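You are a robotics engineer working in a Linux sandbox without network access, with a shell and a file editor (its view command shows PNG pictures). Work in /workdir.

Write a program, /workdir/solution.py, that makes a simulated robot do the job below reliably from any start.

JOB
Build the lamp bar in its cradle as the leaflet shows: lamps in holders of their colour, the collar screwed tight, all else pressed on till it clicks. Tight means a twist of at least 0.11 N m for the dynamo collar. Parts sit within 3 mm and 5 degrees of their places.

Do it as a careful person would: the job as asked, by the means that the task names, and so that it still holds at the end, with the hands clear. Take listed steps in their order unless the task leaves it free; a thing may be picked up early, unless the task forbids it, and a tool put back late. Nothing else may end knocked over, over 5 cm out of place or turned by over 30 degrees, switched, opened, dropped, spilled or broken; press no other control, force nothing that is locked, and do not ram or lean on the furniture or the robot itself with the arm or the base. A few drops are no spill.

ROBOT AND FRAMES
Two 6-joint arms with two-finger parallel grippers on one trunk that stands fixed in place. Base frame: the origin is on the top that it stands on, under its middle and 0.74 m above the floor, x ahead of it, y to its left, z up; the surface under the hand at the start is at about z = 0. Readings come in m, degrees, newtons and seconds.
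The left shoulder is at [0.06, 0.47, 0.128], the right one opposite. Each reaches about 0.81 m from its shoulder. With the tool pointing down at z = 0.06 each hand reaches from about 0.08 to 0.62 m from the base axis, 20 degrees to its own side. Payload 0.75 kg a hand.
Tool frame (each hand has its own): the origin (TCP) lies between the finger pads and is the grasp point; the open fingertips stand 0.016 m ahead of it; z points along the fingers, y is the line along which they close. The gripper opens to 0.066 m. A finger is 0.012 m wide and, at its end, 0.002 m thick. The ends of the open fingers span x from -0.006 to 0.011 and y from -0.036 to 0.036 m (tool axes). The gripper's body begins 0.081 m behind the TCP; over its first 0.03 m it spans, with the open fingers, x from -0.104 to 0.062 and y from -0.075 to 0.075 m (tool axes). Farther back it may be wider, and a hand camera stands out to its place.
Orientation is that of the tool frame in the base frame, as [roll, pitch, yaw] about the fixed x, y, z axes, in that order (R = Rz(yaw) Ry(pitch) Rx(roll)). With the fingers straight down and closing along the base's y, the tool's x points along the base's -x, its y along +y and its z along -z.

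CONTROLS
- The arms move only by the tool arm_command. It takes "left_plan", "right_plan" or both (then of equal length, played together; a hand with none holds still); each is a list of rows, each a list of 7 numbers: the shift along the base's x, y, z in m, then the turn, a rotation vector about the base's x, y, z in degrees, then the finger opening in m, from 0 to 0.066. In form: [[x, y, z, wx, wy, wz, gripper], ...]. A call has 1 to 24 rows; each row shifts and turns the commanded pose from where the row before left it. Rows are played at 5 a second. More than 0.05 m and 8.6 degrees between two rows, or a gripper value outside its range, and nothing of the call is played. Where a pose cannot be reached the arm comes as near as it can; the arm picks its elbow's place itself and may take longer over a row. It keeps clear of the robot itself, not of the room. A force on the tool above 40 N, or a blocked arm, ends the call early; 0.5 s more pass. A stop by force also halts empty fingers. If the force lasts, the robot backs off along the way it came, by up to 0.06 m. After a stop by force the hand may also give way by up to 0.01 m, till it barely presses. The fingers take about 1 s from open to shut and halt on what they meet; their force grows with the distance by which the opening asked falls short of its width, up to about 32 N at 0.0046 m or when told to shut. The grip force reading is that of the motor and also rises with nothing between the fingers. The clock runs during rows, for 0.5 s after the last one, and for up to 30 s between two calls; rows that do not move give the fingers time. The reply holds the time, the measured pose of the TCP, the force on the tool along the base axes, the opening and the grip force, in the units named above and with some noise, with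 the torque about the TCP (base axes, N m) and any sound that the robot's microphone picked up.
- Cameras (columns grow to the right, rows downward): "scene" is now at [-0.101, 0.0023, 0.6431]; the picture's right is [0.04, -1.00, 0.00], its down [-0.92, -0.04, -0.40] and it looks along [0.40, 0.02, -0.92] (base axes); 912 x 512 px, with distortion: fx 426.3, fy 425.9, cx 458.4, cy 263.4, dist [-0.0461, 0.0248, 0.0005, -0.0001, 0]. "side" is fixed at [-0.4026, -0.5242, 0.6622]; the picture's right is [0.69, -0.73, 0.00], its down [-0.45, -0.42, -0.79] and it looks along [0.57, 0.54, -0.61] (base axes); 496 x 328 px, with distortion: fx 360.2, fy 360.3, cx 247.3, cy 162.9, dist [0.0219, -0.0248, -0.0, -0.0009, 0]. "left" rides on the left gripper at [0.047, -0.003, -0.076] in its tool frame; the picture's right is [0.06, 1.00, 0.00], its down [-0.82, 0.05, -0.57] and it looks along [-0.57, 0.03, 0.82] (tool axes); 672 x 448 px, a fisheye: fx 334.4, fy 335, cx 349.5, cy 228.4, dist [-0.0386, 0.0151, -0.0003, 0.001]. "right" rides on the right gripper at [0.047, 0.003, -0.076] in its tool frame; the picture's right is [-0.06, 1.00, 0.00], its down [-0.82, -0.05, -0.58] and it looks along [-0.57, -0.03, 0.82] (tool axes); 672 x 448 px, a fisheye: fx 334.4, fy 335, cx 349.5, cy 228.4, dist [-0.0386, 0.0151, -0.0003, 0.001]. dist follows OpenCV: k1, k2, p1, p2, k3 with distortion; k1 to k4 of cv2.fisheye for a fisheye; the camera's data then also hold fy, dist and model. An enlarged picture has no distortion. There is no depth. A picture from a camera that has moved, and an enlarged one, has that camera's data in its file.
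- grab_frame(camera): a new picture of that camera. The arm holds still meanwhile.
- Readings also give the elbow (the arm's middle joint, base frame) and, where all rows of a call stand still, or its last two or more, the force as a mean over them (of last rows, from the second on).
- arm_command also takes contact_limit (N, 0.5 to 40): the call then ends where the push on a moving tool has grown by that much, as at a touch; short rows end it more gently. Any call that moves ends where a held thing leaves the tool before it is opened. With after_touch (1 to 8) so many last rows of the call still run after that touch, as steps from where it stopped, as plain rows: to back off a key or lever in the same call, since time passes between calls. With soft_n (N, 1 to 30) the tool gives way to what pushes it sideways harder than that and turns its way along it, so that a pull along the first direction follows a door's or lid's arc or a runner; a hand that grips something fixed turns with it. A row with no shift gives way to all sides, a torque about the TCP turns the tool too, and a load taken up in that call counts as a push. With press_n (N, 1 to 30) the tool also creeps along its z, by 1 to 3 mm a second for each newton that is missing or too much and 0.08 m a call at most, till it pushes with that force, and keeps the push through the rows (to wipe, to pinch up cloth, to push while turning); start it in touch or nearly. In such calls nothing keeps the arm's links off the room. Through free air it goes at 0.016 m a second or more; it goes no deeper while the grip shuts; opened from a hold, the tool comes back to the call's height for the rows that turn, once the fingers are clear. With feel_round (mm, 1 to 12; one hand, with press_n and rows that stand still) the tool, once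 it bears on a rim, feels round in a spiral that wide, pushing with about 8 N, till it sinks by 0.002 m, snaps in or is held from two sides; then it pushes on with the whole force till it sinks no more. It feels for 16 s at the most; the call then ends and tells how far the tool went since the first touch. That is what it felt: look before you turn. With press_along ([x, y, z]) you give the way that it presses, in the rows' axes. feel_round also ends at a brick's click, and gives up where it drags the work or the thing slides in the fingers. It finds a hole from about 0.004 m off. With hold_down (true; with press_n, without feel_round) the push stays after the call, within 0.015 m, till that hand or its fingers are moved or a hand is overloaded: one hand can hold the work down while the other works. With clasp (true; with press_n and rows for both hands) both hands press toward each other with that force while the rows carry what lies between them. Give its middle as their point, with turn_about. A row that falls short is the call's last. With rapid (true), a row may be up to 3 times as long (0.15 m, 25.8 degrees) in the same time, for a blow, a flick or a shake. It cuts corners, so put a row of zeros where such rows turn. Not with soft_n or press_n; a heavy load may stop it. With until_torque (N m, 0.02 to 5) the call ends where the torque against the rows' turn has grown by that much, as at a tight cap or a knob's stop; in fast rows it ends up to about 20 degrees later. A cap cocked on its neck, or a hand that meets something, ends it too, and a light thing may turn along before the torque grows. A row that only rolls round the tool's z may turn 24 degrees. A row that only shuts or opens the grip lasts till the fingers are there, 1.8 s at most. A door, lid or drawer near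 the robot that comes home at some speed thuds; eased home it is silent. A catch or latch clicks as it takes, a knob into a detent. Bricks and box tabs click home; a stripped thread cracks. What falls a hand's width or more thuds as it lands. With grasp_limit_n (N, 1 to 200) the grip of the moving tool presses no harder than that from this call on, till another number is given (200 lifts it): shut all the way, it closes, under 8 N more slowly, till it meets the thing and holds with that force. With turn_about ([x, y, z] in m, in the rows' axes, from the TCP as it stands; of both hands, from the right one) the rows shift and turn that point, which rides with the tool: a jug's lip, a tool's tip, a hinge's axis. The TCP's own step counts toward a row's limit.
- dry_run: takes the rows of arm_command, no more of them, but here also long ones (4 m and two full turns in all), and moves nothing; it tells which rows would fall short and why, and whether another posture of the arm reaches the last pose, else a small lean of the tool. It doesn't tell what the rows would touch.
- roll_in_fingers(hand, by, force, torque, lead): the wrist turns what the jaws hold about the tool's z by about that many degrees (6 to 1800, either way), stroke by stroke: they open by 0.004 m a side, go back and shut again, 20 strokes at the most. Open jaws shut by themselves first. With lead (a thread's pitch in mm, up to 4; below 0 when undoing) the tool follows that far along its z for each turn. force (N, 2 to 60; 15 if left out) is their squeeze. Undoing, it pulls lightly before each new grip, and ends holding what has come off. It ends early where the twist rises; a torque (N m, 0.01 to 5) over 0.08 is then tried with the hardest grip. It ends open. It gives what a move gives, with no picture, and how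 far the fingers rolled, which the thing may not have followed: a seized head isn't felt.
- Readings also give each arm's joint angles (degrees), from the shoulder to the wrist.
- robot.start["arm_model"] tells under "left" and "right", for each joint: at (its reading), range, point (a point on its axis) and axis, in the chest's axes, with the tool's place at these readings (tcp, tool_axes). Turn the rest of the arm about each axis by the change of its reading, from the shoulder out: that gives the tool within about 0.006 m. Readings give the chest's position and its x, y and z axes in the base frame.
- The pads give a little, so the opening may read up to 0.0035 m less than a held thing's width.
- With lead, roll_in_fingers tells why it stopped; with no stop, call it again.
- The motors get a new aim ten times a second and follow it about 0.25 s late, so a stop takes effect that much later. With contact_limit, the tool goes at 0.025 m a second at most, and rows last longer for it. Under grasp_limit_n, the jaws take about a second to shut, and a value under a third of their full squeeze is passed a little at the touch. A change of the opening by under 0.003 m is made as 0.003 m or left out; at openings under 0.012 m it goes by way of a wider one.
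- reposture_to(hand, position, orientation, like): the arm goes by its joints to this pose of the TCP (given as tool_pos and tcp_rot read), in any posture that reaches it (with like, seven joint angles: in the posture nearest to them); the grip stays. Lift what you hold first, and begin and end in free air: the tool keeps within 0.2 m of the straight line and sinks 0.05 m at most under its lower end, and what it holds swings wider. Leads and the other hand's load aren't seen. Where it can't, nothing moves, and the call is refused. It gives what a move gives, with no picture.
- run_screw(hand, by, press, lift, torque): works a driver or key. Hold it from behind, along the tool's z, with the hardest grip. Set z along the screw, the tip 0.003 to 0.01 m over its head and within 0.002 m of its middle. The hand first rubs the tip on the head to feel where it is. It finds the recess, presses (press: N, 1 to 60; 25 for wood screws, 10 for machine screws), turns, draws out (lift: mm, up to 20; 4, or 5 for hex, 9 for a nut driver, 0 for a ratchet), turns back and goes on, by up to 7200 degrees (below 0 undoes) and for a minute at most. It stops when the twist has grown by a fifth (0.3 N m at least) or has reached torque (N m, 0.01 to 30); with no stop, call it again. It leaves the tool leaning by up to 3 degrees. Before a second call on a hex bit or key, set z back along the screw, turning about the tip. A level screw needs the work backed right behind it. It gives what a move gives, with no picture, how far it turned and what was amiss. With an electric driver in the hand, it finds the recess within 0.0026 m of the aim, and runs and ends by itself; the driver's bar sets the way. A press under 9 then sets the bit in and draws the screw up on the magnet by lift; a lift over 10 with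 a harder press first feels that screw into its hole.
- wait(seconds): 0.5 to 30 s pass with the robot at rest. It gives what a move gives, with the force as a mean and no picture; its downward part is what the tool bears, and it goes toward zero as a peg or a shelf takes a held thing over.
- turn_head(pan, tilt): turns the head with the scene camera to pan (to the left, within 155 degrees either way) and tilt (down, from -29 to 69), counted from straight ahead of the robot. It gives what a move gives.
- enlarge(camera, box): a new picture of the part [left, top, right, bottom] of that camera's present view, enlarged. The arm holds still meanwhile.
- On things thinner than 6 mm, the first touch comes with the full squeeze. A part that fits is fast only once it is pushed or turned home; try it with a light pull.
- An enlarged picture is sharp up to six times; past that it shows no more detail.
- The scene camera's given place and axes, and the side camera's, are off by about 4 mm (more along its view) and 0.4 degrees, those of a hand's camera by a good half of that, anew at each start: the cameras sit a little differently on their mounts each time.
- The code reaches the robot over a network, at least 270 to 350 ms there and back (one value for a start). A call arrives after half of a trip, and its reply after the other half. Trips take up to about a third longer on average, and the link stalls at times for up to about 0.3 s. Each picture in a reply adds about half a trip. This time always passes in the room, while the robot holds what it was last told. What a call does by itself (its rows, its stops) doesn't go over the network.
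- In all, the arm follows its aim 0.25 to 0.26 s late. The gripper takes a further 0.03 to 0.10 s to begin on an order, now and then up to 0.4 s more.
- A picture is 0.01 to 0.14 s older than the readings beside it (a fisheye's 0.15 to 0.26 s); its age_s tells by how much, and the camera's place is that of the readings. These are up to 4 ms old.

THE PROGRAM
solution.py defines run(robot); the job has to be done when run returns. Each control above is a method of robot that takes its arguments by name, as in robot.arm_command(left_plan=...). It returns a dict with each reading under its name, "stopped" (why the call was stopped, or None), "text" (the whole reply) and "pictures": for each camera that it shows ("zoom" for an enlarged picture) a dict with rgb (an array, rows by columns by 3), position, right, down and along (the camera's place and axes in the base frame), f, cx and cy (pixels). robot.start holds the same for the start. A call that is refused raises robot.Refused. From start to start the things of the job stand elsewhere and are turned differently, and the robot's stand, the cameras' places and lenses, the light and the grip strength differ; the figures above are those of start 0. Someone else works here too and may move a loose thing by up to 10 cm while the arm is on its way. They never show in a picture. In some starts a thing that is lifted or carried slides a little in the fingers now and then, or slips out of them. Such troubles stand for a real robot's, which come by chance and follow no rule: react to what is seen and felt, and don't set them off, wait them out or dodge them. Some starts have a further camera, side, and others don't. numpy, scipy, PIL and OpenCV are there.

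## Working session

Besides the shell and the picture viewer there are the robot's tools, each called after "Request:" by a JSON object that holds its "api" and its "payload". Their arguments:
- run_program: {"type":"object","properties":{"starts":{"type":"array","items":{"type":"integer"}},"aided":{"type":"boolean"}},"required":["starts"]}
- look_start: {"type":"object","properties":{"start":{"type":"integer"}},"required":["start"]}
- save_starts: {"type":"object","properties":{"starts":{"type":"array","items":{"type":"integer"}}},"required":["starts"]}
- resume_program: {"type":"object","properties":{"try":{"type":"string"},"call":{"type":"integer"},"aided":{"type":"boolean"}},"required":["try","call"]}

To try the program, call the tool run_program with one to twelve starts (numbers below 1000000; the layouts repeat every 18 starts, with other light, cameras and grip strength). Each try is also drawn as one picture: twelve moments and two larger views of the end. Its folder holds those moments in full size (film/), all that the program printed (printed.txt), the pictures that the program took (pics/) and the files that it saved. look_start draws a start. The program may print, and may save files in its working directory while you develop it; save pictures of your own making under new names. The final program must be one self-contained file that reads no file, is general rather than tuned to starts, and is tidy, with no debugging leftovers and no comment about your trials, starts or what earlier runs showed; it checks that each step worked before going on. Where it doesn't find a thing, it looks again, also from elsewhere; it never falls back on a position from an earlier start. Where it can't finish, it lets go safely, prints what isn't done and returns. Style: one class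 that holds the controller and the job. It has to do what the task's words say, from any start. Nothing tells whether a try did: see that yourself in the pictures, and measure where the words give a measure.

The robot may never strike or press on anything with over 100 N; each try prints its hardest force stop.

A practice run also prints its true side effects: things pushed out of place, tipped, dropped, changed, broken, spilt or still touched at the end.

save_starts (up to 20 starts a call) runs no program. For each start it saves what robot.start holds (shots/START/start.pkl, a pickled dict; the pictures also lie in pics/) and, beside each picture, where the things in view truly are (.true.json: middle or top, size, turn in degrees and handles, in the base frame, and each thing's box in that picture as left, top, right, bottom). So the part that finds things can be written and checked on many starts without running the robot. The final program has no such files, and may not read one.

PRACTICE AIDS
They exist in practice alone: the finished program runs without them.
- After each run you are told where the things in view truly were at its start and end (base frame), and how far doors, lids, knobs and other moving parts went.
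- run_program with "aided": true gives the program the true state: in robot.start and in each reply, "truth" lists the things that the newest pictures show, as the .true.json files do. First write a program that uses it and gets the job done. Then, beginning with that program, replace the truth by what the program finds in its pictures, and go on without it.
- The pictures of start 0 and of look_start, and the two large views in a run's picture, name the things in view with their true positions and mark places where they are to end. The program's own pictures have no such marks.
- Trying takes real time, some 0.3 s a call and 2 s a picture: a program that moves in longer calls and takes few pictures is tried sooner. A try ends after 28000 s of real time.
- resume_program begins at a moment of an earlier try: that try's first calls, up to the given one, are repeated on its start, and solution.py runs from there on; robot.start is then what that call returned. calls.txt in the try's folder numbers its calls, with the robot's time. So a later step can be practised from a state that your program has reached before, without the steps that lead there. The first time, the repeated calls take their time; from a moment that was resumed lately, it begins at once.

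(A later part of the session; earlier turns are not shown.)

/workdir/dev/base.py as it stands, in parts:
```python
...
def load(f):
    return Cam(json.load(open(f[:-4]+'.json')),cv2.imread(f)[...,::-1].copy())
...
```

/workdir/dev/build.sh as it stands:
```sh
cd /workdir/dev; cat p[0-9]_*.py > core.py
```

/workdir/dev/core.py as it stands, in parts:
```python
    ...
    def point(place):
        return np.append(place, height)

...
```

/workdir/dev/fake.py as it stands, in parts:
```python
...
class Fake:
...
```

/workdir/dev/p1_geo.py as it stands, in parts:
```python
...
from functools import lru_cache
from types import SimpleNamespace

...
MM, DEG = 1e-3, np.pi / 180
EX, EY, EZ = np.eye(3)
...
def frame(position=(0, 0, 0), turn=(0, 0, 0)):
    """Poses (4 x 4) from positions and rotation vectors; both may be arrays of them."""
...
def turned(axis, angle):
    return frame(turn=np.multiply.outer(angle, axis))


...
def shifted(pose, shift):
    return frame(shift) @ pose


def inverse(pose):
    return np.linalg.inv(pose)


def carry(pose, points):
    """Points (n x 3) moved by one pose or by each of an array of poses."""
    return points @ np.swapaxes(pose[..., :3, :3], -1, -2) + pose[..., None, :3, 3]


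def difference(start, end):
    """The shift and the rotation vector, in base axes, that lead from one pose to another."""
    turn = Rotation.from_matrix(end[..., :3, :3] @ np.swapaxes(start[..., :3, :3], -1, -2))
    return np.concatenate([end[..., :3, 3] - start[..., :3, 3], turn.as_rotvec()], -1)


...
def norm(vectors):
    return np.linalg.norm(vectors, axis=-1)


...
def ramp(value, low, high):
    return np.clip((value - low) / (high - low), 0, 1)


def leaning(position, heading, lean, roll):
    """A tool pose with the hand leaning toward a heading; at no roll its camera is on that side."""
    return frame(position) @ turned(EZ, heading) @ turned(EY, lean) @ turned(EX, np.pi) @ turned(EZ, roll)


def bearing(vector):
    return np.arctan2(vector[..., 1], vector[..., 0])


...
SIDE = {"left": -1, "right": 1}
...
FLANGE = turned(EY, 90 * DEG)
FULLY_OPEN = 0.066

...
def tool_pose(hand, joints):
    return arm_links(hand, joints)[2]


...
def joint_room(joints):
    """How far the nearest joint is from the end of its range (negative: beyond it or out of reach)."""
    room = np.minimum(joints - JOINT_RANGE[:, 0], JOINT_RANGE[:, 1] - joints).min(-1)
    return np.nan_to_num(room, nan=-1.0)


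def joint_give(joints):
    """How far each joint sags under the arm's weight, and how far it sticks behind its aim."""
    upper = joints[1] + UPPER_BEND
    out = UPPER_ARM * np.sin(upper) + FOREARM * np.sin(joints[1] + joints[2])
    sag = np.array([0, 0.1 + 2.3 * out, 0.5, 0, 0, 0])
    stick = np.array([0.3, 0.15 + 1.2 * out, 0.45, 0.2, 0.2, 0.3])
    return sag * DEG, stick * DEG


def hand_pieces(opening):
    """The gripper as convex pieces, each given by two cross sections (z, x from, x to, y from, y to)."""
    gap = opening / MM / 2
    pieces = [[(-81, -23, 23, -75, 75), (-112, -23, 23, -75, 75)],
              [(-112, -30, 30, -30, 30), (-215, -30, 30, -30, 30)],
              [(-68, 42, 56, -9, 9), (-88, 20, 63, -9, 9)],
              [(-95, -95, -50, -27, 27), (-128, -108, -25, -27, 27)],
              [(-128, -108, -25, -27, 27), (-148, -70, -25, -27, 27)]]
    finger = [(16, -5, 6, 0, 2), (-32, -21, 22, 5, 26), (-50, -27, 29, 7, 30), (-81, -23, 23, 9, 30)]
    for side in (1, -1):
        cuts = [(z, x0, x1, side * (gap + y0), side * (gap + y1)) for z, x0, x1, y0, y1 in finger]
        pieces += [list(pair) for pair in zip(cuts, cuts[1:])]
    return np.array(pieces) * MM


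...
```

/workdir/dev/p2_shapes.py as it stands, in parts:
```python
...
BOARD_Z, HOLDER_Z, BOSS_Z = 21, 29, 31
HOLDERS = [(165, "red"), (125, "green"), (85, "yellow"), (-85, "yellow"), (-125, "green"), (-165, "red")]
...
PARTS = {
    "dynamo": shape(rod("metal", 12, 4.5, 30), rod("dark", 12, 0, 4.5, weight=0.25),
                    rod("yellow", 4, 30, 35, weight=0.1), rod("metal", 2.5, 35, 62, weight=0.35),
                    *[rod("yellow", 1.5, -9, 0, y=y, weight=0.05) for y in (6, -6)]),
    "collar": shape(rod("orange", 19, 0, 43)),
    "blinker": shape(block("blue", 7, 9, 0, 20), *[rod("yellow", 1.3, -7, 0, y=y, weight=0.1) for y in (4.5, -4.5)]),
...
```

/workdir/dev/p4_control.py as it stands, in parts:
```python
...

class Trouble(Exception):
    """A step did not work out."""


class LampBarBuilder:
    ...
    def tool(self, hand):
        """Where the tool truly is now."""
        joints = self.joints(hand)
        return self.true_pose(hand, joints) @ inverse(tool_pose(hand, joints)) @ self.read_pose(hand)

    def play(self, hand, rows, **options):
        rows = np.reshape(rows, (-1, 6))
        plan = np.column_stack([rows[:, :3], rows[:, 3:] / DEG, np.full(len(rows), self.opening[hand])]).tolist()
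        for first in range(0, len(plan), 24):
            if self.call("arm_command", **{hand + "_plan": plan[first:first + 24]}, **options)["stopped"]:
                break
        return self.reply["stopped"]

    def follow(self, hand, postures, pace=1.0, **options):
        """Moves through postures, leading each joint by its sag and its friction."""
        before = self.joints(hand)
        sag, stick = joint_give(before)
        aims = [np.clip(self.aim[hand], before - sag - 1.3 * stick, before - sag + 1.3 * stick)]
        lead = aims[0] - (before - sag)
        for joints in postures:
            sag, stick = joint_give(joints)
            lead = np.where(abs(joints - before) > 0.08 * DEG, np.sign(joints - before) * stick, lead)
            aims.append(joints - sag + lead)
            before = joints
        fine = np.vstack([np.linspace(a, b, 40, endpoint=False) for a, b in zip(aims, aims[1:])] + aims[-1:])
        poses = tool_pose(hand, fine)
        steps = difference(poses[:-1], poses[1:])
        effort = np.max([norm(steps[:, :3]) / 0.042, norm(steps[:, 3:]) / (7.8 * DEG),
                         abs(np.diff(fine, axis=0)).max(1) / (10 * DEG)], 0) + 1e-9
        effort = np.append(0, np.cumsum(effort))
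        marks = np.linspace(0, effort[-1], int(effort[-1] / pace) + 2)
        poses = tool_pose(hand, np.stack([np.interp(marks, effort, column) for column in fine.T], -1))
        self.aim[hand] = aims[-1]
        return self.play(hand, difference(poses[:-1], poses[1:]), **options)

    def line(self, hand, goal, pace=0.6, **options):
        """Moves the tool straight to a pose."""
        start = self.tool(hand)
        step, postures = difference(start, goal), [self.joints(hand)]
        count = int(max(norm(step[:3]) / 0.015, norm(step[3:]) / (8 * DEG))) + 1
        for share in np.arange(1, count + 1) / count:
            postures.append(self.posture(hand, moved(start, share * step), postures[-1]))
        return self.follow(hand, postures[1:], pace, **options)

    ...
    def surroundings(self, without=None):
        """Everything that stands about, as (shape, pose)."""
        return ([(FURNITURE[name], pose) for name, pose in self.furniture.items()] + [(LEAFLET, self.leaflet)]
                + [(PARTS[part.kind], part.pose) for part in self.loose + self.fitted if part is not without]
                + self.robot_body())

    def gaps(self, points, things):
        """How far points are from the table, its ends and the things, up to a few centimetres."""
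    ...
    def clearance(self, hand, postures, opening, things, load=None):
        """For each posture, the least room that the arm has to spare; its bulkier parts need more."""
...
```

```bash
cd /workdir/dev
python - <<'E'
s=open('p4_control.py').read()
a=s.index('    def follow('); b=s.index('    def line(')
s=s[:a]+'''    def drive(self, hand, aims, pace=1.0, **options):
        """Takes the motors' aim through joint angles, in rows that use the given share of what a row may do."""
        aims = [self.aim[hand], *aims]
        fine = np.vstack([np.linspace(a, b, 40, endpoint=False) for a, b in zip(aims, aims[1:])] + aims[-1:])
        poses = tool_pose(hand, fine)
        steps = difference(poses[:-1], poses[1:])
        effort = np.max([norm(steps[:, :3]) / 0.042, norm(steps[:, 3:]) / (7.8 * DEG),
                         abs(np.diff(fine, axis=0)).max(1) / (10 * DEG)], 0) + 1e-9
        effort = np.append(0, np.cumsum(effort))
        marks = np.linspace(0, effort[-1], int(effort[-1] / pace) + 2)
        poses = tool_pose(hand, np.stack([np.interp(marks, effort, column) for column in fine.T], -1))
        self.aim[hand] = aims[-1]
        return self.play(hand, difference(poses[:-1], poses[1:]), **options)

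    def follow(self, hand, postures, pace=1.0, free=True, **options):
        """Moves through postures, leading each joint by its sag and its friction.

        Where the arm is free at the end, its place there tells anew where the motors' aim lies.
        """
        before = self.joints(hand)
        sag, stick = joint_give(before)
        lead, aims = np.clip(self.aim[hand] - (before - sag), -stick, stick), []
        for joints in postures:
            sag, stick = joint_give(joints)
            lead = np.clip(lead + 6 * (joints - before), -stick, stick)
            aims.append(joints - sag + lead)
            before = joints
        stopped = self.drive(hand, aims, pace, **options)
        if free or stopped:
            off = self.joints(hand) - postures[-1]
            self.aim[hand] = self.aim[hand] + off - 0.4 * np.clip(off, -0.25 * DEG, 0.25 * DEG)
        return stopped

'''+s[b:]
s=s.replace('''        start = self.tool(hand)
        step, postures = difference(start, goal), [self.joints(hand)]
''','''        start, joints = self.tool(hand), self.joints(hand)
        step, postures = difference(start, goal), [self.posture(hand, start)]
''').replace("return self.follow(hand, postures[1:], pace, **options)","return self.follow(hand, np.array(postures[1:]) + joints - postures[0], pace, **options)")
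s=s.replace('''            joints = self.joints(hand)
            self.follow(hand, [joints + self.posture(hand, goal) - self.posture(hand, self.tool(hand))])
''','''            self.line(hand, goal)
''')
open('p4_control.py','w').write(s)
s=open('p1_geo.py').read()
s=s.replace("stick = np.array([0.3, 0.15 + 1.2 * out, 0.45, 0.2, 0.2, 0.3])","stick = np.array([0.26, 0.15 + 1.2 * out, 0.52, 0.2, 0.15, 0.25])")
s=s.replace('''def hand_pieces(''','''def joint_loads(hand, joints, point, force):
    """The torques with which the joints (... x 6) push a point of the tool with a force."""
    spots = carry(tool_pose(hand, joints[..., None, :] + 1e-4 * np.vstack([np.zeros(6), np.eye(6)])), point[None])
    return (spots[..., 1:, 0, :] - spots[..., :1, 0, :]) @ force / 1e-4


def hand_pieces(''').replace("FULLY_OPEN = 0.066","STIFFNESS = np.array([43, 265, 227, 10, 37, 10.0])\nFULLY_OPEN, FINGERTIP = 0.066, 0.016")
open('p1_geo.py','w').write(s)
s=open('p2_shapes.py').read()
s=s.rstrip()+'''
# Where along its axis each part may be pinched, and how wide it is there.
PINCH = {**dict.fromkeys(PARTS, (0, 13, 14)), "dynamo": (0, 30, 24), "collar": (12, 43, 38), "blinker": (0, 20, 18),
         "lens": (7.5, 24, 22), "propeller": (0, 16, 17), "cap": (0, 9, 20)}
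# The turns about its axis in which a part fits its place, where not every one does.
FITTING_TURNS = {"dynamo": (0, 180), "blinker": (0, 180), "propeller": (60, 180, 300)}
# The leaflet's steps: each part's place along the bar and the height at which it seats.
STEPS = [[("dynamo", 0, BOSS_Z)], [("collar", 0, BOARD_Z + 1)], [("blinker", -50, BOARD_Z)],
         [(colour + " lamp", y, HOLDER_Z) for y, colour in HOLDERS], [("lens", y, BOARD_Z) for y, _ in HOLDERS],
         [("propeller", 0, 68)], [("cap", 0, 84)]]


'''
open('p2_shapes.py','w').write(s)
E
cat > p6_plan.py <<'E'
    # ------------------------------------------------------------ planning

    @staticmethod
    def pinch_width(kind, grasp):
        across = abs(grasp[1, 1]) > 0.7 or kind != "blinker"
        return (PINCH[kind][2] if across else 14) * MM

    def grasps(self, kind, pose, things, to_fit):
        """Ways to pinch a part where it rests, as (cost, the tool's pose in the part's frame)."""
        low, high, _ = np.array(PINCH[kind]) * MM
        up = pose[2, :3]
        if abs(up[2]) < 0.7:
            headings, leans = bearing(up) + np.array([0, -15, 15]) * DEG, [40, 45, 52, 60, 75, 90, 105, 120, 135]
        else:
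            headings, leans = np.arange(12) * 30 * DEG, np.array([0, 25, 45]) if up[2] > 0 else [180, 155, 135]
        if kind == "blinker":
            headings = np.unique(np.round(headings / (90 * DEG)) % 4) * 90 * DEG
        heights, depths = np.meshgrid(np.arange(low + MM, high + 4 * MM, MM), np.arange(0, 0.021, MM))
        axis = np.outer(np.arange(low + MM / 2, high, MM), EZ)
        found = []
        for heading, lean in product(headings, leans):
            if to_fit and lean > 60:
                continue
            grasps = (frame(np.outer(heights, EZ)) @ leaning((0, 0, 0), heading, lean * DEG, 0)
                      @ frame(np.outer(depths - FINGERTIP, EZ)))
            x, _, z = np.moveaxis(carry(inverse(grasps), axis), -1, 0)
            touches = ramp(np.minimum(FINGERTIP - z, 5 * MM + 0.32 * (FINGERTIP - z) - abs(x)), 0, 2.5 * MM)
            width = self.pinch_width(kind, grasps[0])
            tips = carry(grasps, np.array(list(product((-5 * MM, 6 * MM), (-width / 2, width / 2), [FINGERTIP]))))
            room = self.gaps(carry(pose, tips), things).min(1)
            fine = (room > 1.0 * MM) & (tips[..., 2].min(1) > (low + 1.5 * MM if to_fit or kind == "lens" else -1))
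            cost = (4 / (touches.sum(1) + 0.1) + 0.3 * (1 - ramp(room, 0, 2.5 * MM)) + 20 * abs(depths.ravel() - 0.007)
                    + 0.2 * to_fit * (1 - ramp(tips[..., 2].min(1) - low, 0, 4 * MM)))
            best = np.argmin(np.where(fine, cost, np.inf))
            if fine[best] and touches[best].sum() > 2:
                skew = abs((pose @ grasps[best])[2, 1])
                found += [(cost[best] + 2 * skew, grasps[best] @ turned(EZ, roll)) for roll in (0, np.pi)]
        return found

    def reach(self, hand, tools, openings, things, press=False):
        """For tool poses that are come at from above: the cost (inf if not possible) and posture of each."""
        postures = self.postures(hand, tools)
        above = self.postures(hand, shifted(tools, HOVER * EZ))
        room = np.minimum(joint_room(postures), joint_room(above))
        postures = np.nan_to_num(postures)
        cost = (2 * (1 - ramp(room, 2 * DEG, 15 * DEG)) + 0.6 * (1 - ramp(abs(postures[..., 4]), 5 * DEG, 25 * DEG))
                + 0.15 * norm(postures[..., [3, 5]]) + 1.5 * (1 - ramp(postures[..., 2], 25 * DEG, 70 * DEG)))
        if press:
            cost += 60 * norm(joint_loads(hand, postures, np.zeros(3), -EZ) / STIFFNESS)
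        cost[(room < 3 * DEG) | (abs(np.nan_to_num(above) - postures).max(-1) > 40 * DEG)] = np.inf
        postures, cost = postures[np.arange(len(cost)), cost.argmin(1)], cost.min(1)
        fine = np.isfinite(cost)
        if fine.any():
            spare = np.min([self.clearance(hand, postures[fine], opening, things) for opening in openings], 0)
            raised = self.clearance(hand, self.postures_near(hand, shifted(tools[fine], 4 * MM * EZ), postures[fine]),
                                    max(openings), things)
            cost[fine] += np.where(spare > 0.3 * MM, 2 * (1 - ramp(raised, 0, 4.5 * MM)), np.inf)
        return cost, postures

    def postures_near(self, hand, tools, like):
        options = self.postures(hand, tools)
        return options[np.arange(len(like)), np.nan_to_num(norm(options - like[:, None]), nan=99).argmin(1)]

    def picks(self, kind, pose, things, to_fit, hands=SIDE):
        """Ways to pick a part up, the best first."""
        grasps, found = self.grasps(kind, pose, things, to_fit), []
        for hand, extra in product(hands, (0.016, 0.008) if grasps else ()):
            poses = np.array([grasp for _, grasp in grasps])
            width = max(self.pinch_width(kind, grasp) for grasp in poses)
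            costs, postures = self.reach(hand, pose @ poses, (width, width + extra), things)
            found += [SimpleNamespace(cost=cost + own + 0.5 * (extra < 0.01), hand=hand, grasp=grasp, posture=posture,
                                      opening=width + extra)
                      for cost, posture, (own, grasp) in zip(costs, postures, grasps) if np.isfinite(cost)]
        return sorted(found, key=lambda pick: pick.cost)

    def best_fit(self, kind, hand, grasp, seat, things):
        """The best way to bring a part so held to its seat: (cost, the part's pose there, posture)."""
        turns = np.array(FITTING_TURNS.get(kind, range(0, 360, 15))) * DEG
        poses, width = seat @ turned(EZ, turns), self.pinch_width(kind, grasp)
        costs, postures = self.reach(hand, poses @ grasp, (width + 0.008,), things, press=True)
        return costs.min(), poses[costs.argmin()], postures[costs.argmin()]

    def plan_direct(self, kind, pose, seat, things):
        """The best pick from which a part can go straight to its seat, or None."""
        best = None
        for pick in self.picks(kind, pose, things, to_fit=True):
            if best and pick.cost > best.cost:
                break
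            pick.cost += self.best_fit(kind, pick.hand, pick.grasp, seat, things)[0]
            if np.isfinite(pick.cost) and (best is None or pick.cost < best.cost):
                best = pick
        return best

    def seat(self, y, z):
        return self.furniture["bar"] @ frame((0, y * MM, z * MM))

E
sed -i 's/^from types import/from itertools import product\nfrom types import/' p1_geo.py
sed -i 's/^class Trouble/HOVER = 0.035\n\n\nclass Trouble/' p4_control.py
sh build.sh; cat > t8.py <<'E'
from fake import *
import sys
np.set_printoptions(precision=1,suppress=True,linewidth=170)
for n in map(int,sys.argv[1:]):
    b=LampBarBuilder(Fake(n)); b.furniture,b.leaflet,b.loose=pickle.load(open(f'lay{n}.pkl','rb'))
    for p in b.loose:
        t=time.time(); k,y,z=[s for st in STEPS for s in st if s[0]==p.kind][0]; th=b.surroundings(p); S=b.seat(y,z)
        pl=b.plan_direct(k,p.pose,S,th)
        if pl:
            c,P,q=b.best_fit(k,pl.hand,pl.grasp,S,th); G=pl.grasp
            print(k,p.pose[:2,3]*1000,pl.hand,'c %.1f %.1f'%(pl.cost,c),'lean',round(np.arccos(-G[2,2])/DEG),'cam',['up','down'][int(G[2,0]<0)],'tip',(G@[0,0,.016,1])[:3]*1000,(pl.posture/DEG).astype(int),(q/DEG).astype(int),'%.1fs'%(time.time()-t))
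        else: print(k,p.pose[:2,3]*1000,'none',len(b.picks(k,p.pose,th,False)),'%.1fs'%(time.time()-t))
E
python t8.py 0
```

```text
collar [ 321.1 -233.7] right c 0.4 0.2 lean 0 cam up tip [ 0. -0. 16.] [ 43  10 116  -2  52  -1] [77 36 68  0 74  2] 1.2s
propeller [  61.9 -298. ] right c 0.8 0.4 lean 0 cam up tip [-0. -0.  4.] [ 88 -20 154   0  44   7] [77 35 64  0 80 17] 0.5s
lens [246.6 211.1] left c 1.8 0.7 lean 60 cam down tip [ 6.1 -0.  16. ] [ 76  12 123 -35  58 -51] [ 38  -2 163 -62 -50  18] 0.5s
lens [258.2 390.2] left c 1.1 0.3 lean 52 cam up tip [ 5.5  0.  16.2] [ 49  10 131 -25  70 153] [ 64  32  93   3 105   3] 0.4s
lens [146.3 249.7] left c 1.6 0.7 lean 60 cam up tip [ 6.1 -0.  16. ] [ 49 -22 164  54  23 -87] [ 92  27 109 -36  93 -27] 0.2s
lens [228.3 451.1] left c 1.2 0.7 lean 60 cam down tip [ 6.1  0.  16. ] [ 20   6 133 -10  70 -12] [ 38  -2 163 -62 -49  18] 0.1s
lens [384.5 108.9] right c 1.3 0.8 lean 52 cam up tip [ 5.5 -0.  16.2] [ 57  43  71  19  30 -29] [  86   45   69  -53   26 -112] 0.5s
lens [381.3 449.9] left c 1.0 0.3 lean 45 cam up tip [ 4.9 -0.  15.6] [ 36  10 139 113 -52 -39] [65 28 97  3 99  3] 0.3s
cap [238.1  -2. ] none 10 0.4s
dynamo [ 299.5 -313.6] right c 2.4 2.0 lean 40 cam up tip [4.4 0.7 8.6] [  9  -8 159 -85 -29  45] [ 65  56  41  33 104  58] 0.3s
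blinker [ 222.1 -126.6] none 9 0.2s
yellow lamp [309.7 316.4] left c 3.2 0.3 lean 60 cam down tip [3.3 0.9 9. ] [ 14   0 136  31  46 113] [ 69   2 155  -7 -38   3] 0.2s
green lamp [322.5 385.6] left c 1.2 0.4 lean 60 cam down tip [ 3.5 -0.   8. ] [ 37   6 130 -27  56 -49] [ 82   0 162  28 -42 -10] 0.4s
yellow lamp [377.9 220.9] none 17 0.4s
red lamp [243.5 108.5] none 8 0.6s
green lamp [387.   23.7] left c 1.5 0.7 lean 60 cam up tip [2.6 0.  7.5] [54 28 96 -5 26  9] [ 48   1 158 127  46  18] 0.3s
red lamp [382.2 -18.9] right c 1.6 0.5 lean 45 cam down tip [2.1 0.  5.9] [ 65  30  98 -61  33 -86] [ 82  44  68 -11  23  15] 0.4s
```

```bash
cd /workdir; ls; ls dev; wc -l dev/p*.py
```

```text
dev
pics
runs
shots
solution.py
start0
__pycache__
ba.py
bars.pkl
base.py
build.sh
cal0.pkl
core.py
exp.py
fake.py
kfit.py
lay0.pkl
lay1.pkl
lay10.pkl
lay11.pkl
lay12.pkl
lay13.pkl
lay14.pkl
lay15.pkl
lay16.pkl
lay17.pkl
lay2.pkl
lay3.pkl
lay4.pkl
lay5.pkl
lay6.pkl
lay7.pkl
lay8.pkl
lay9.pkl
p1_geo.py
p2_shapes.py
p3_vision.py
p4_control.py
p5_seeing.py
p6_plan.py
plot.py
t1.py
t2.py
t3.py
t4.py
t5.py
t6.py
t7.py
t8.py
  197 dev/p1_geo.py
  166 dev/p2_shapes.py
  206 dev/p3_vision.py
  219 dev/p4_control.py
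  289 dev/p5_seeing.py
   96 dev/p6_plan.py
   11 dev/plot.py
 1184 total
```

```bash
cd /workdir/dev; cat p1_geo.py p2_shapes.py
```

```text
"""Builds the lamp bar in its cradle, step by step as the leaflet shows.

The cameras and both arms are first calibrated on the cradle and the racks. Parts are found by
colour and located by fitting their outlines. A lying part is picked with the hand leaning one
way and set upright by leaning the other way; where that cannot be done from where it lies, it
is first laid down somewhere better. Lengths are in metres and angles in radians, except in the
tables of shapes, which are in millimetres.
"""
from contextlib import suppress
from functools import lru_cache
from itertools import product
from types import SimpleNamespace

import cv2
import numpy as np
from scipy.optimize import least_squares
from scipy.spatial import ConvexHull
from scipy.spatial.transform import Rotation

MM, DEG = 1e-3, np.pi / 180
EX, EY, EZ = np.eye(3)

# ---------------------------------------------------------------- geometry


def frame(position=(0, 0, 0), turn=(0, 0, 0)):
    """Poses (4 x 4) from positions and rotation vectors; both may be arrays of them."""
    position, turn = np.broadcast_arrays(np.asarray(position, float), np.asarray(turn, float))
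    pose = np.zeros(position.shape[:-1] + (4, 4))
    pose[..., :3, :3] = Rotation.from_rotvec(np.array(turn.reshape(-1, 3))).as_matrix().reshape(turn.shape + (3,))
    pose[..., :3, 3] = position
    pose[..., 3, 3] = 1
    return pose


def turned(axis, angle):
    return frame(turn=np.multiply.outer(angle, axis))


def nudge(steps):
    """Poses from six numbers each: a shift and a rotation vector."""
    return frame(steps[..., :3], steps[..., 3:6])


def shifted(pose, shift):
    return frame(shift) @ pose


def inverse(pose):
    return np.linalg.inv(pose)


def carry(pose, points):
    """Points (n x 3) moved by one pose or by each of an array of poses."""
    return points @ np.swapaxes(pose[..., :3, :3], -1, -2) + pose[..., None, :3, 3]


def difference(start, end):
    """The shift and the rotation vector, in base axes, that lead from one pose to another."""
    turn = Rotation.from_matrix(end[..., :3, :3] @ np.swapaxes(start[..., :3, :3], -1, -2))
    return np.concatenate([end[..., :3, 3] - start[..., :3, 3], turn.as_rotvec()], -1)


def moved(pose, steps):
    """The pose shifted and turned about its own origin, in base axes."""
    return frame(pose[:3, 3] + steps[..., :3], steps[..., 3:6]) @ frame(-pose[:3, 3]) @ pose


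def norm(vectors):
    return np.linalg.norm(vectors, axis=-1)


def unit(vectors):
    return vectors / (norm(vectors)[..., None] + 1e-12)


def dot(a, b):
    return (a * b).sum(-1)


def circle(count):
    angles = np.arange(count) * 2 * np.pi / count
    return np.stack([np.cos(angles), np.sin(angles), 0 * angles], -1)


def ramp(value, low, high):
    return np.clip((value - low) / (high - low), 0, 1)


def leaning(position, heading, lean, roll):
    """A tool pose with the hand leaning toward a heading; at no roll its camera is on that side."""
    return frame(position) @ turned(EZ, heading) @ turned(EY, lean) @ turned(EX, np.pi) @ turned(EZ, roll)


def bearing(vector):
    return np.arctan2(vector[..., 1], vector[..., 0])


# ---------------------------------------------------------------- the arms

SIDE = {"left": -1, "right": 1}
SHOULDER = {"left": np.array([0.06, 0.47, 0.128]), "right": np.array([0.06, -0.47, 0.128])}
UPPER_ARM, UPPER_BEND, FOREARM, HAND_LENGTH = 0.3059, np.arctan(0.2), 0.3, 0.2
JOINT_RANGE = np.array([[-175, 175], [-104, 70], [2, 178], [-175, 175], [-105, 126], [-175, 175]]) * DEG
FLANGE = turned(EY, 90 * DEG)
STIFFNESS = np.array([43, 265, 227, 10, 37, 10.0])
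FULLY_OPEN, FINGERTIP = 0.066, 0.016


def arm_links(hand, joints):
    """Elbow, wrist and tool pose for joint angles (... x 6)."""
    side, q = SIDE[hand], np.moveaxis(joints, -1, 0)
    waist = shifted(turned(EZ, side * q[0]), SHOULDER[hand])
    elbow = waist @ turned(EY, q[1] + UPPER_BEND) @ frame(UPPER_ARM * EZ)
    wrist = elbow @ turned(EY, q[2] - UPPER_BEND - np.pi / 2) @ frame(FOREARM * EX)
    tool = wrist @ turned(EX, side * q[3]) @ turned(EY, q[4]) @ turned(EX, side * q[5])
    return elbow[..., :3, 3], wrist[..., :3, 3], tool @ FLANGE @ frame(HAND_LENGTH * EZ)


def tool_pose(hand, joints):
    return arm_links(hand, joints)[2]


def solve_arm(hand, tool):
    """Both sets of joint angles (... x 2 x 6) for tool poses; nan where out of reach."""
    side = SIDE[hand]
    wrist = tool[..., :3, 3] - HAND_LENGTH * tool[..., :3, 2] - SHOULDER[hand]
    out, up, span = norm(wrist[..., :2]), wrist[..., 2], norm(wrist)
    cosine = (UPPER_ARM ** 2 + span ** 2 - FOREARM ** 2) / (2 * UPPER_ARM * span)
    waist = np.arctan2(wrist[..., 1], wrist[..., 0])
    upper = np.arctan2(out, up) - np.arccos(np.clip(cosine, -1, 1))
    lower = np.arctan2(out - UPPER_ARM * np.sin(upper), up - UPPER_ARM * np.cos(upper))
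    rest = np.swapaxes(turned(EZ, waist) @ turned(EY, lower - np.pi / 2), -1, -2)[..., :3, :3]
    rest = rest @ tool[..., :3, :3] @ FLANGE[:3, :3].T
    joints = np.stack([np.stack([
        side * waist, upper - UPPER_BEND, lower - upper + UPPER_BEND,
        side * np.arctan2(flip * rest[..., 1, 0], -flip * rest[..., 2, 0]),
        flip * np.arccos(np.clip(rest[..., 0, 0], -1, 1)),
        side * np.arctan2(flip * rest[..., 0, 1], flip * rest[..., 0, 2])], -1) for flip in (1, -1)], -2)
    joints[cosine >= 1] = np.nan
    return joints


def joint_room(joints):
    """How far the nearest joint is from the end of its range (negative: beyond it or out of reach)."""
    room = np.minimum(joints - JOINT_RANGE[:, 0], JOINT_RANGE[:, 1] - joints).min(-1)
    return np.nan_to_num(room, nan=-1.0)


def joint_give(joints):
    """How far each joint sags under the arm's weight, and how far it sticks behind its aim."""
    upper = joints[1] + UPPER_BEND
    out = UPPER_ARM * np.sin(upper) + FOREARM * np.sin(joints[1] + joints[2])
    sag = np.array([0, 0.1 + 2.3 * out, 0.5, 0, 0, 0])
    stick = np.array([0.26, 0.15 + 1.2 * out, 0.52, 0.2, 0.15, 0.25])
    return sag * DEG, stick * DEG


def joint_loads(hand, joints, point, force):
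    """The torques with which the joints (... x 6) push a point of the tool with a force."""
    spots = carry(tool_pose(hand, joints[..., None, :] + 1e-4 * np.vstack([np.zeros(6), np.eye(6)])), point[None])
    return (spots[..., 1:, 0, :] - spots[..., :1, 0, :]) @ force / 1e-4


def hand_pieces(opening):
    """The gripper as convex pieces, each given by two cross sections (z, x from, x to, y from, y to)."""
    gap = opening / MM / 2
    pieces = [[(-81, -23, 23, -75, 75), (-112, -23, 23, -75, 75)],
              [(-112, -30, 30, -30, 30), (-215, -30, 30, -30, 30)],
              [(-68, 42, 56, -9, 9), (-88, 20, 63, -9, 9)],
              [(-95, -95, -50, -27, 27), (-128, -108, -25, -27, 27)],
              [(-128, -108, -25, -27, 27), (-148, -70, -25, -27, 27)]]
    finger = [(16, -5, 6, 0, 2), (-32, -21, 22, 5, 26), (-50, -27, 29, 7, 30), (-81, -23, 23, 9, 30)]
    for side in (1, -1):
        cuts = [(z, x0, x1, side * (gap + y0), side * (gap + y1)) for z, x0, x1, y0, y1 in finger]
        pieces += [list(pair) for pair in zip(cuts, cuts[1:])]
    return np.array(pieces) * MM


def piece_points(piece, spacing):
    """Points on the skin of one piece of the gripper."""
    points = []
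    for share in np.linspace(0, 1, int(abs(piece[1, 0] - piece[0, 0]) / spacing) + 2):
        z, x0, x1, y0, y1 = piece[0] + share * (piece[1] - piece[0])
        x, y = np.meshgrid(*[np.linspace(a, b, int(abs(b - a) / spacing) + 2) for a, b in ((x0, x1), (y0, y1))])
        skin = np.ones(x.shape, bool)
        skin[1:-1, 1:-1] = share in (0, 1)
        points.append(np.stack([x[skin], y[skin], np.full(skin.sum(), z)], -1))
    return np.vstack(points)


@lru_cache
def hand_points(opening):
    """Points all over the gripper, closer together at the fingertips."""
    return np.vstack([piece_points(piece, 4 * MM if piece[0, 0] > 0 else 12 * MM) for piece in hand_pieces(opening)])


# ---------------------------------------------------------------- shapes


def signed_gap(*beyond):
    """The distance to a solid (negative inside) from how far points lie beyond each pair of its faces."""
    return np.sqrt(sum(np.maximum(b, 0) ** 2 for b in beyond)) + np.minimum(np.max(beyond, 0), 0)


def lathe(colour, profile, x=0, y=0, weight=1.0):
    """A solid of revolution about z; the profile runs as (radius, z) from its bottom to its top."""
    profile, centre = np.array(profile, float) * MM, np.array([x, y, 0]) * MM
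    steps = np.diff(profile, axis=0)
    normals = unit(np.stack([steps[:, 1], -steps[:, 0]], -1))
    ring = circle(int(np.clip(profile[:, 0].max() / (0.35 * MM), 8, 32)))
    skin, sides, rims = [], [], []
    for start, step, normal in zip(profile, steps, normals):
        count = int(norm(step) / (1.5 * MM)) + 1
        for radius, z in start + np.outer((np.arange(count) + 0.5) / count, step):
            sides.append((radius, z, *normal))
            area = np.full((len(ring), 1), radius * norm(step) / count)
            skin.append(np.hstack([centre + radius * ring + z * EZ, normal[0] * ring + normal[1] * EZ, area]))
    for (radius, z), below, above in zip(profile[1:], normals, normals[1:]):
        if below @ above < 0.6:
            rims.append(np.hstack([centre + radius * ring + z * EZ, np.cross(EZ, ring),
                                   below[0] * ring + below[1] * EZ, above[0] * ring + above[1] * EZ]))
    heights = profile[1:-1, 1] + np.arange(len(profile) - 2) * 1e-9

    def gap(points):
        z = points[..., 2]
        out = np.hypot(points[..., 0] - centre[0], points[..., 1] - centre[1]) - np.interp(z, heights, profile[1:-1, 0])
        return signed_gap(out, np.maximum(profile[0, 1] - z, z - profile[-1, 1]))

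    return SimpleNamespace(colour=colour, weight=weight, centre=centre, skin=np.vstack(skin), gap=gap,
                           sides=np.array(sides), rims=np.vstack(rims))


def rod(colour, radius, bottom, top, **more):
    return lathe(colour, [(0, bottom), (radius, bottom), (radius, top), (0, top)], **more)


def dome(colour, radius, bottom, waist, top, **more):
    arc = [(radius * np.cos(a), waist + (top - waist) * np.sin(a)) for a in np.linspace(0, 80 * DEG, 6)]
    return lathe(colour, [(0, bottom), (radius, bottom)] + arc + [(0, top)], **more)


def block(colour, half_x, half_y, bottom, top, x=0, y=0, spacing=1.5, weight=1.0):
    half = np.array([half_x, half_y, (top - bottom) / 2]) * MM
    centre = np.array([x, y, (top + bottom) / 2]) * MM
    counts = (2 * half / (spacing * MM)).astype(int) + 1
    ticks = [np.outer((np.arange(n) + 0.5) / n * 2 - 1, axis) * half for n, axis in zip(counts, np.eye(3))]
    skin, rims = [], []
    for k in range(3):
        first, second = np.eye(3)[k - 1], np.eye(3)[k - 2]
        face = (ticks[k - 1][:, None] + ticks[k - 2]).reshape(-1, 3)
        for a in (1, -1):
            normal = a * np.eye(3)[k]
            skin.append(np.hstack([centre + face + normal * half, np.tile([*normal, MM ** 2], (len(face), 1))]))
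            for b in (1, -1):
                faces = np.tile(np.concatenate([np.eye(3)[k], a * first, b * second]), (counts[k], 1))
                rims.append(np.hstack([centre + ticks[k] + (a * first + b * second) * half, faces]))
    return SimpleNamespace(colour=colour, weight=weight, centre=centre, skin=np.vstack(skin), sides=np.zeros((0, 4)),
                           gap=lambda points: signed_gap(*np.moveaxis(abs(points - centre) - half, -1, 0)),
                           rims=np.vstack(rims))


def blade(heading):
    """One flat blade of the propeller."""
    along = np.linspace(12, 73, 24)
    half = np.interp(along, [8, 22, 42, 68, 75], [2, 7.5, 9, 6.5, 2])
    skin = [(r, s * w, 8, 0, 0, up, w * MM) for r, w in zip(along, half) for s in (-0.6, 0, 0.6) for up in (1, -1)]
    skin += [(r, s * w, 8, 0, s, 0, w * MM / 3) for r, w in zip(along, half + 1) for s in (-1, 1)]
    skin, pose, bounds = np.array(skin), turned(EZ, heading), block("pale", 33, 8, 5, 11, x=42, spacing=99)
    skin = np.hstack([carry(pose, skin[:, :3] * MM), carry(pose, skin[:, 3:6]), skin[:, 6:] * MM])
    return SimpleNamespace(colour="pale", weight=0.5, centre=np.zeros(3), skin=skin, sides=np.zeros((0, 4)),
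                           gap=lambda points: bounds.gap(points @ pose[:3, :3]), rims=np.zeros((0, 12)))


def shape(*solids, creases=True):
    """Solids joined into one thing, with a sample of its skin to compare with the colours in a picture."""
    chance, spots = np.random.default_rng(0), []
    for solid in solids:
        covered = np.any([other.gap(solid.skin[:, :3] + 0.5 * MM * solid.skin[:, 3:6]) < 0
                          for other in solids if other is not solid], 0)
        share = solid.skin[:, 6] * ~covered
        count = int(30 + 130 * min(solid.weight, 1))
        picks = np.searchsorted(np.cumsum(share) / share.sum(), (np.arange(count) + chance.random(count)) / count)
        spots.append(solid.skin[picks, :6])
    skin = np.vstack([np.vstack([solid.skin[:, :3], solid.rims[:, :3]]) for solid in solids])
    hull = skin[ConvexHull(skin).vertices]
    return SimpleNamespace(solids=solids, spots=spots, creases=creases, hull=hull,
                           cloud=np.vstack([hull, np.vstack(spots)[:, :3]]),
                           middle=np.average(solids[0].skin[:, :3], 0, solids[0].skin[:, 6]),
                           gap=lambda points: np.min([solid.gap(points) for solid in solids], 0))


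def outline(thing, eye):
    """Points and directions of the edges that show from an eye, all in the thing's own frame."""
    points, tangents, trust = [], [], []
    for solid in thing.solids:
        spot, along, first, second = np.split(solid.rims, 4, axis=1)
        first, second = dot(first, eye - spot) > 0, dot(second, eye - spot) > 0
        shows = (first != second) | (first & second & thing.creases)
        points.append(spot[shows])
        tangents.append(along[shows])
        trust.append(np.where(first != second, 1, 0.5)[shows])
        radius, z, outward, upward = solid.sides[solid.sides[:, 2] > 0.05].T
        sight = eye - solid.centre
        cosine = (radius - upward * (sight[2] - z) / outward) / norm(sight[:2])
        shows = abs(cosine) < 1
        for side in (1, -1):
            angle = np.arctan2(sight[1], sight[0]) + side * np.arccos(cosine[shows])
            ray = np.stack([np.cos(angle), np.sin(angle), 0 * angle], -1)
            spot = solid.centre + radius[shows, None] * ray + z[shows, None] * EZ
            points.append(spot)
            tangents.append(unit(np.cross(outward[shows, None] * ray + upward[shows, None] * EZ, eye - spot)))
            trust.append(np.ones(len(spot)))
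    points, tangents, trust = np.vstack(points), np.vstack(tangents), np.concatenate(trust)
    way = points[:, None] + unit(eye - points)[:, None] * (np.geomspace(0.6, 60, 20) * MM)[:, None]
    shows = ~(thing.gap(way) < -0.2 * MM).any(1)
    return points[shows], tangents[shows], trust[shows]


BOARD_Z, HOLDER_Z, BOSS_Z = 21, 29, 31
HOLDERS = [(165, "red"), (125, "green"), (85, "yellow"), (-85, "yellow"), (-125, "green"), (-165, "red")]
FITTINGS = [rod(colour, 9, BOARD_Z, HOLDER_Z, y=y, weight=0.15) for y, colour in HOLDERS]
FITTINGS.append(rod("pale", 14.7, BOARD_Z, BOSS_Z, weight=0.15))
FURNITURE = {
    "bar": shape(block("wood", 37, 199, 0, 6, spacing=14), block("board", 21, 185, 17, BOARD_Z, spacing=12),
                 block("wood", 32.7, 69.7, 6, 18, spacing=12), *FITTINGS, creases=False),
    "lamp rack": shape(block("wood", 50, 130, 0, 6, spacing=12), block("wood", 14, 126, 6, 18, x=-28, spacing=12),
                       *[rod("dark", 4.05, 17.9, 18, x=-28, y=42 * k - 105) for k in range(6)], creases=False),
    "plug rack": shape(block("wood", 35, 110, 0, 6, spacing=12), block("wood", 18, 45, 6, 16, y=60, spacing=12),
                       creases=False)}
SOCKETS = shape(*FITTINGS)
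LEAFLET, LEAFLET_LEAN = shape(block("pale", 1, 210, 0, 300, spacing=12), creases=False), turned(EY, 30 * DEG)
TABLE = np.array([(0.45, 0.6, 0), (0.45, -0.6, 0), (-0.31, -0.6, 0), (-0.31, 0.6, 0)])
TRUNK = shape(rod("dark", 54, 0, 45), block("dark", 33, 30, 45, 105, spacing=20),
              *[rod("dark", 28, z, z + 50, x=25 - 0.3 * z) for z in range(105, 500, 50)])
ARM_FOOT = shape(rod("dark", 113, 0, 22), rod("dark", 62, 22, 150), block("dark", 60, 55, 0, 80, x=-140, spacing=20))

PARTS = {
    "dynamo": shape(rod("metal", 12, 4.5, 30), rod("dark", 12, 0, 4.5, weight=0.25),
                    rod("yellow", 4, 30, 35, weight=0.1), rod("metal", 2.5, 35, 62, weight=0.35),
                    *[rod("yellow", 1.5, -9, 0, y=y, weight=0.05) for y in (6, -6)]),
    "collar": shape(rod("orange", 19, 0, 43)),
    "blinker": shape(block("blue", 7, 9, 0, 20), *[rod("yellow", 1.3, -7, 0, y=y, weight=0.1) for y in (4.5, -4.5)]),
    "lens": shape(dome("glass", 11, 7.5, 24, 34), rod("white", 12, 0, 7.5, weight=0.6)),
    "propeller": shape(rod("pale", 8.5, 0, 16), *[blade(k * 120 * DEG) for k in range(3)]),
    "cap": shape(lathe("red", [(0, 0), (10, 0), (9.8, 6), (8.8, 12), (6.8, 18), (3.5, 22.5), (1, 24), (0, 24)])),
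    **{colour + " lamp": shape(dome(colour, 7, 0, 13, 20), rod("metal", 3.5, -10, 0, weight=0.3))
       for colour in ("red", "green", "yellow")}}
KIT = {kind: 6 if kind == "lens" else 2 if "lamp" in kind else 1 for kind in PARTS}
# How each part may come to rest: its axis' angle from upright and its roll about that axis, in degrees.
RESTS = {**dict.fromkeys(PARTS, [(90, 0)]), "lens": [(90, 0), (0, 0)], "cap": [(95, 0), (0, 0)],
         "blinker": [(90, 0), (90, 90), (180, 0)], "collar": [(0, 0), (90, 0)], "propeller": [(0, 0)]}
# Where along its axis each part may be pinched, and how wide it is there.
PINCH = {**dict.fromkeys(PARTS, (0, 13, 14)), "dynamo": (0, 30, 24), "collar": (12, 43, 38), "blinker": (0, 20, 18),
         "lens": (7.5, 24, 22), "propeller": (0, 16, 17), "cap": (0, 9, 20)}
# The turns about its axis in which a part fits its place, where not every one does.
FITTING_TURNS = {"dynamo": (0, 180), "blinker": (0, 180), "propeller": (60, 180, 300)}
# The leaflet's steps: each part's place along the bar and the height at which it seats.
STEPS = [[("dynamo", 0, BOSS_Z)], [("collar", 0, BOARD_Z + 1)], [("blinker", -50, BOARD_Z)],
         [(colour + " lamp", y, HOLDER_Z) for y, colour in HOLDERS], [("lens", y, BOARD_Z) for y, _ in HOLDERS],
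         [("propeller", 0, 68)], [("cap", 0, 84)]]
```

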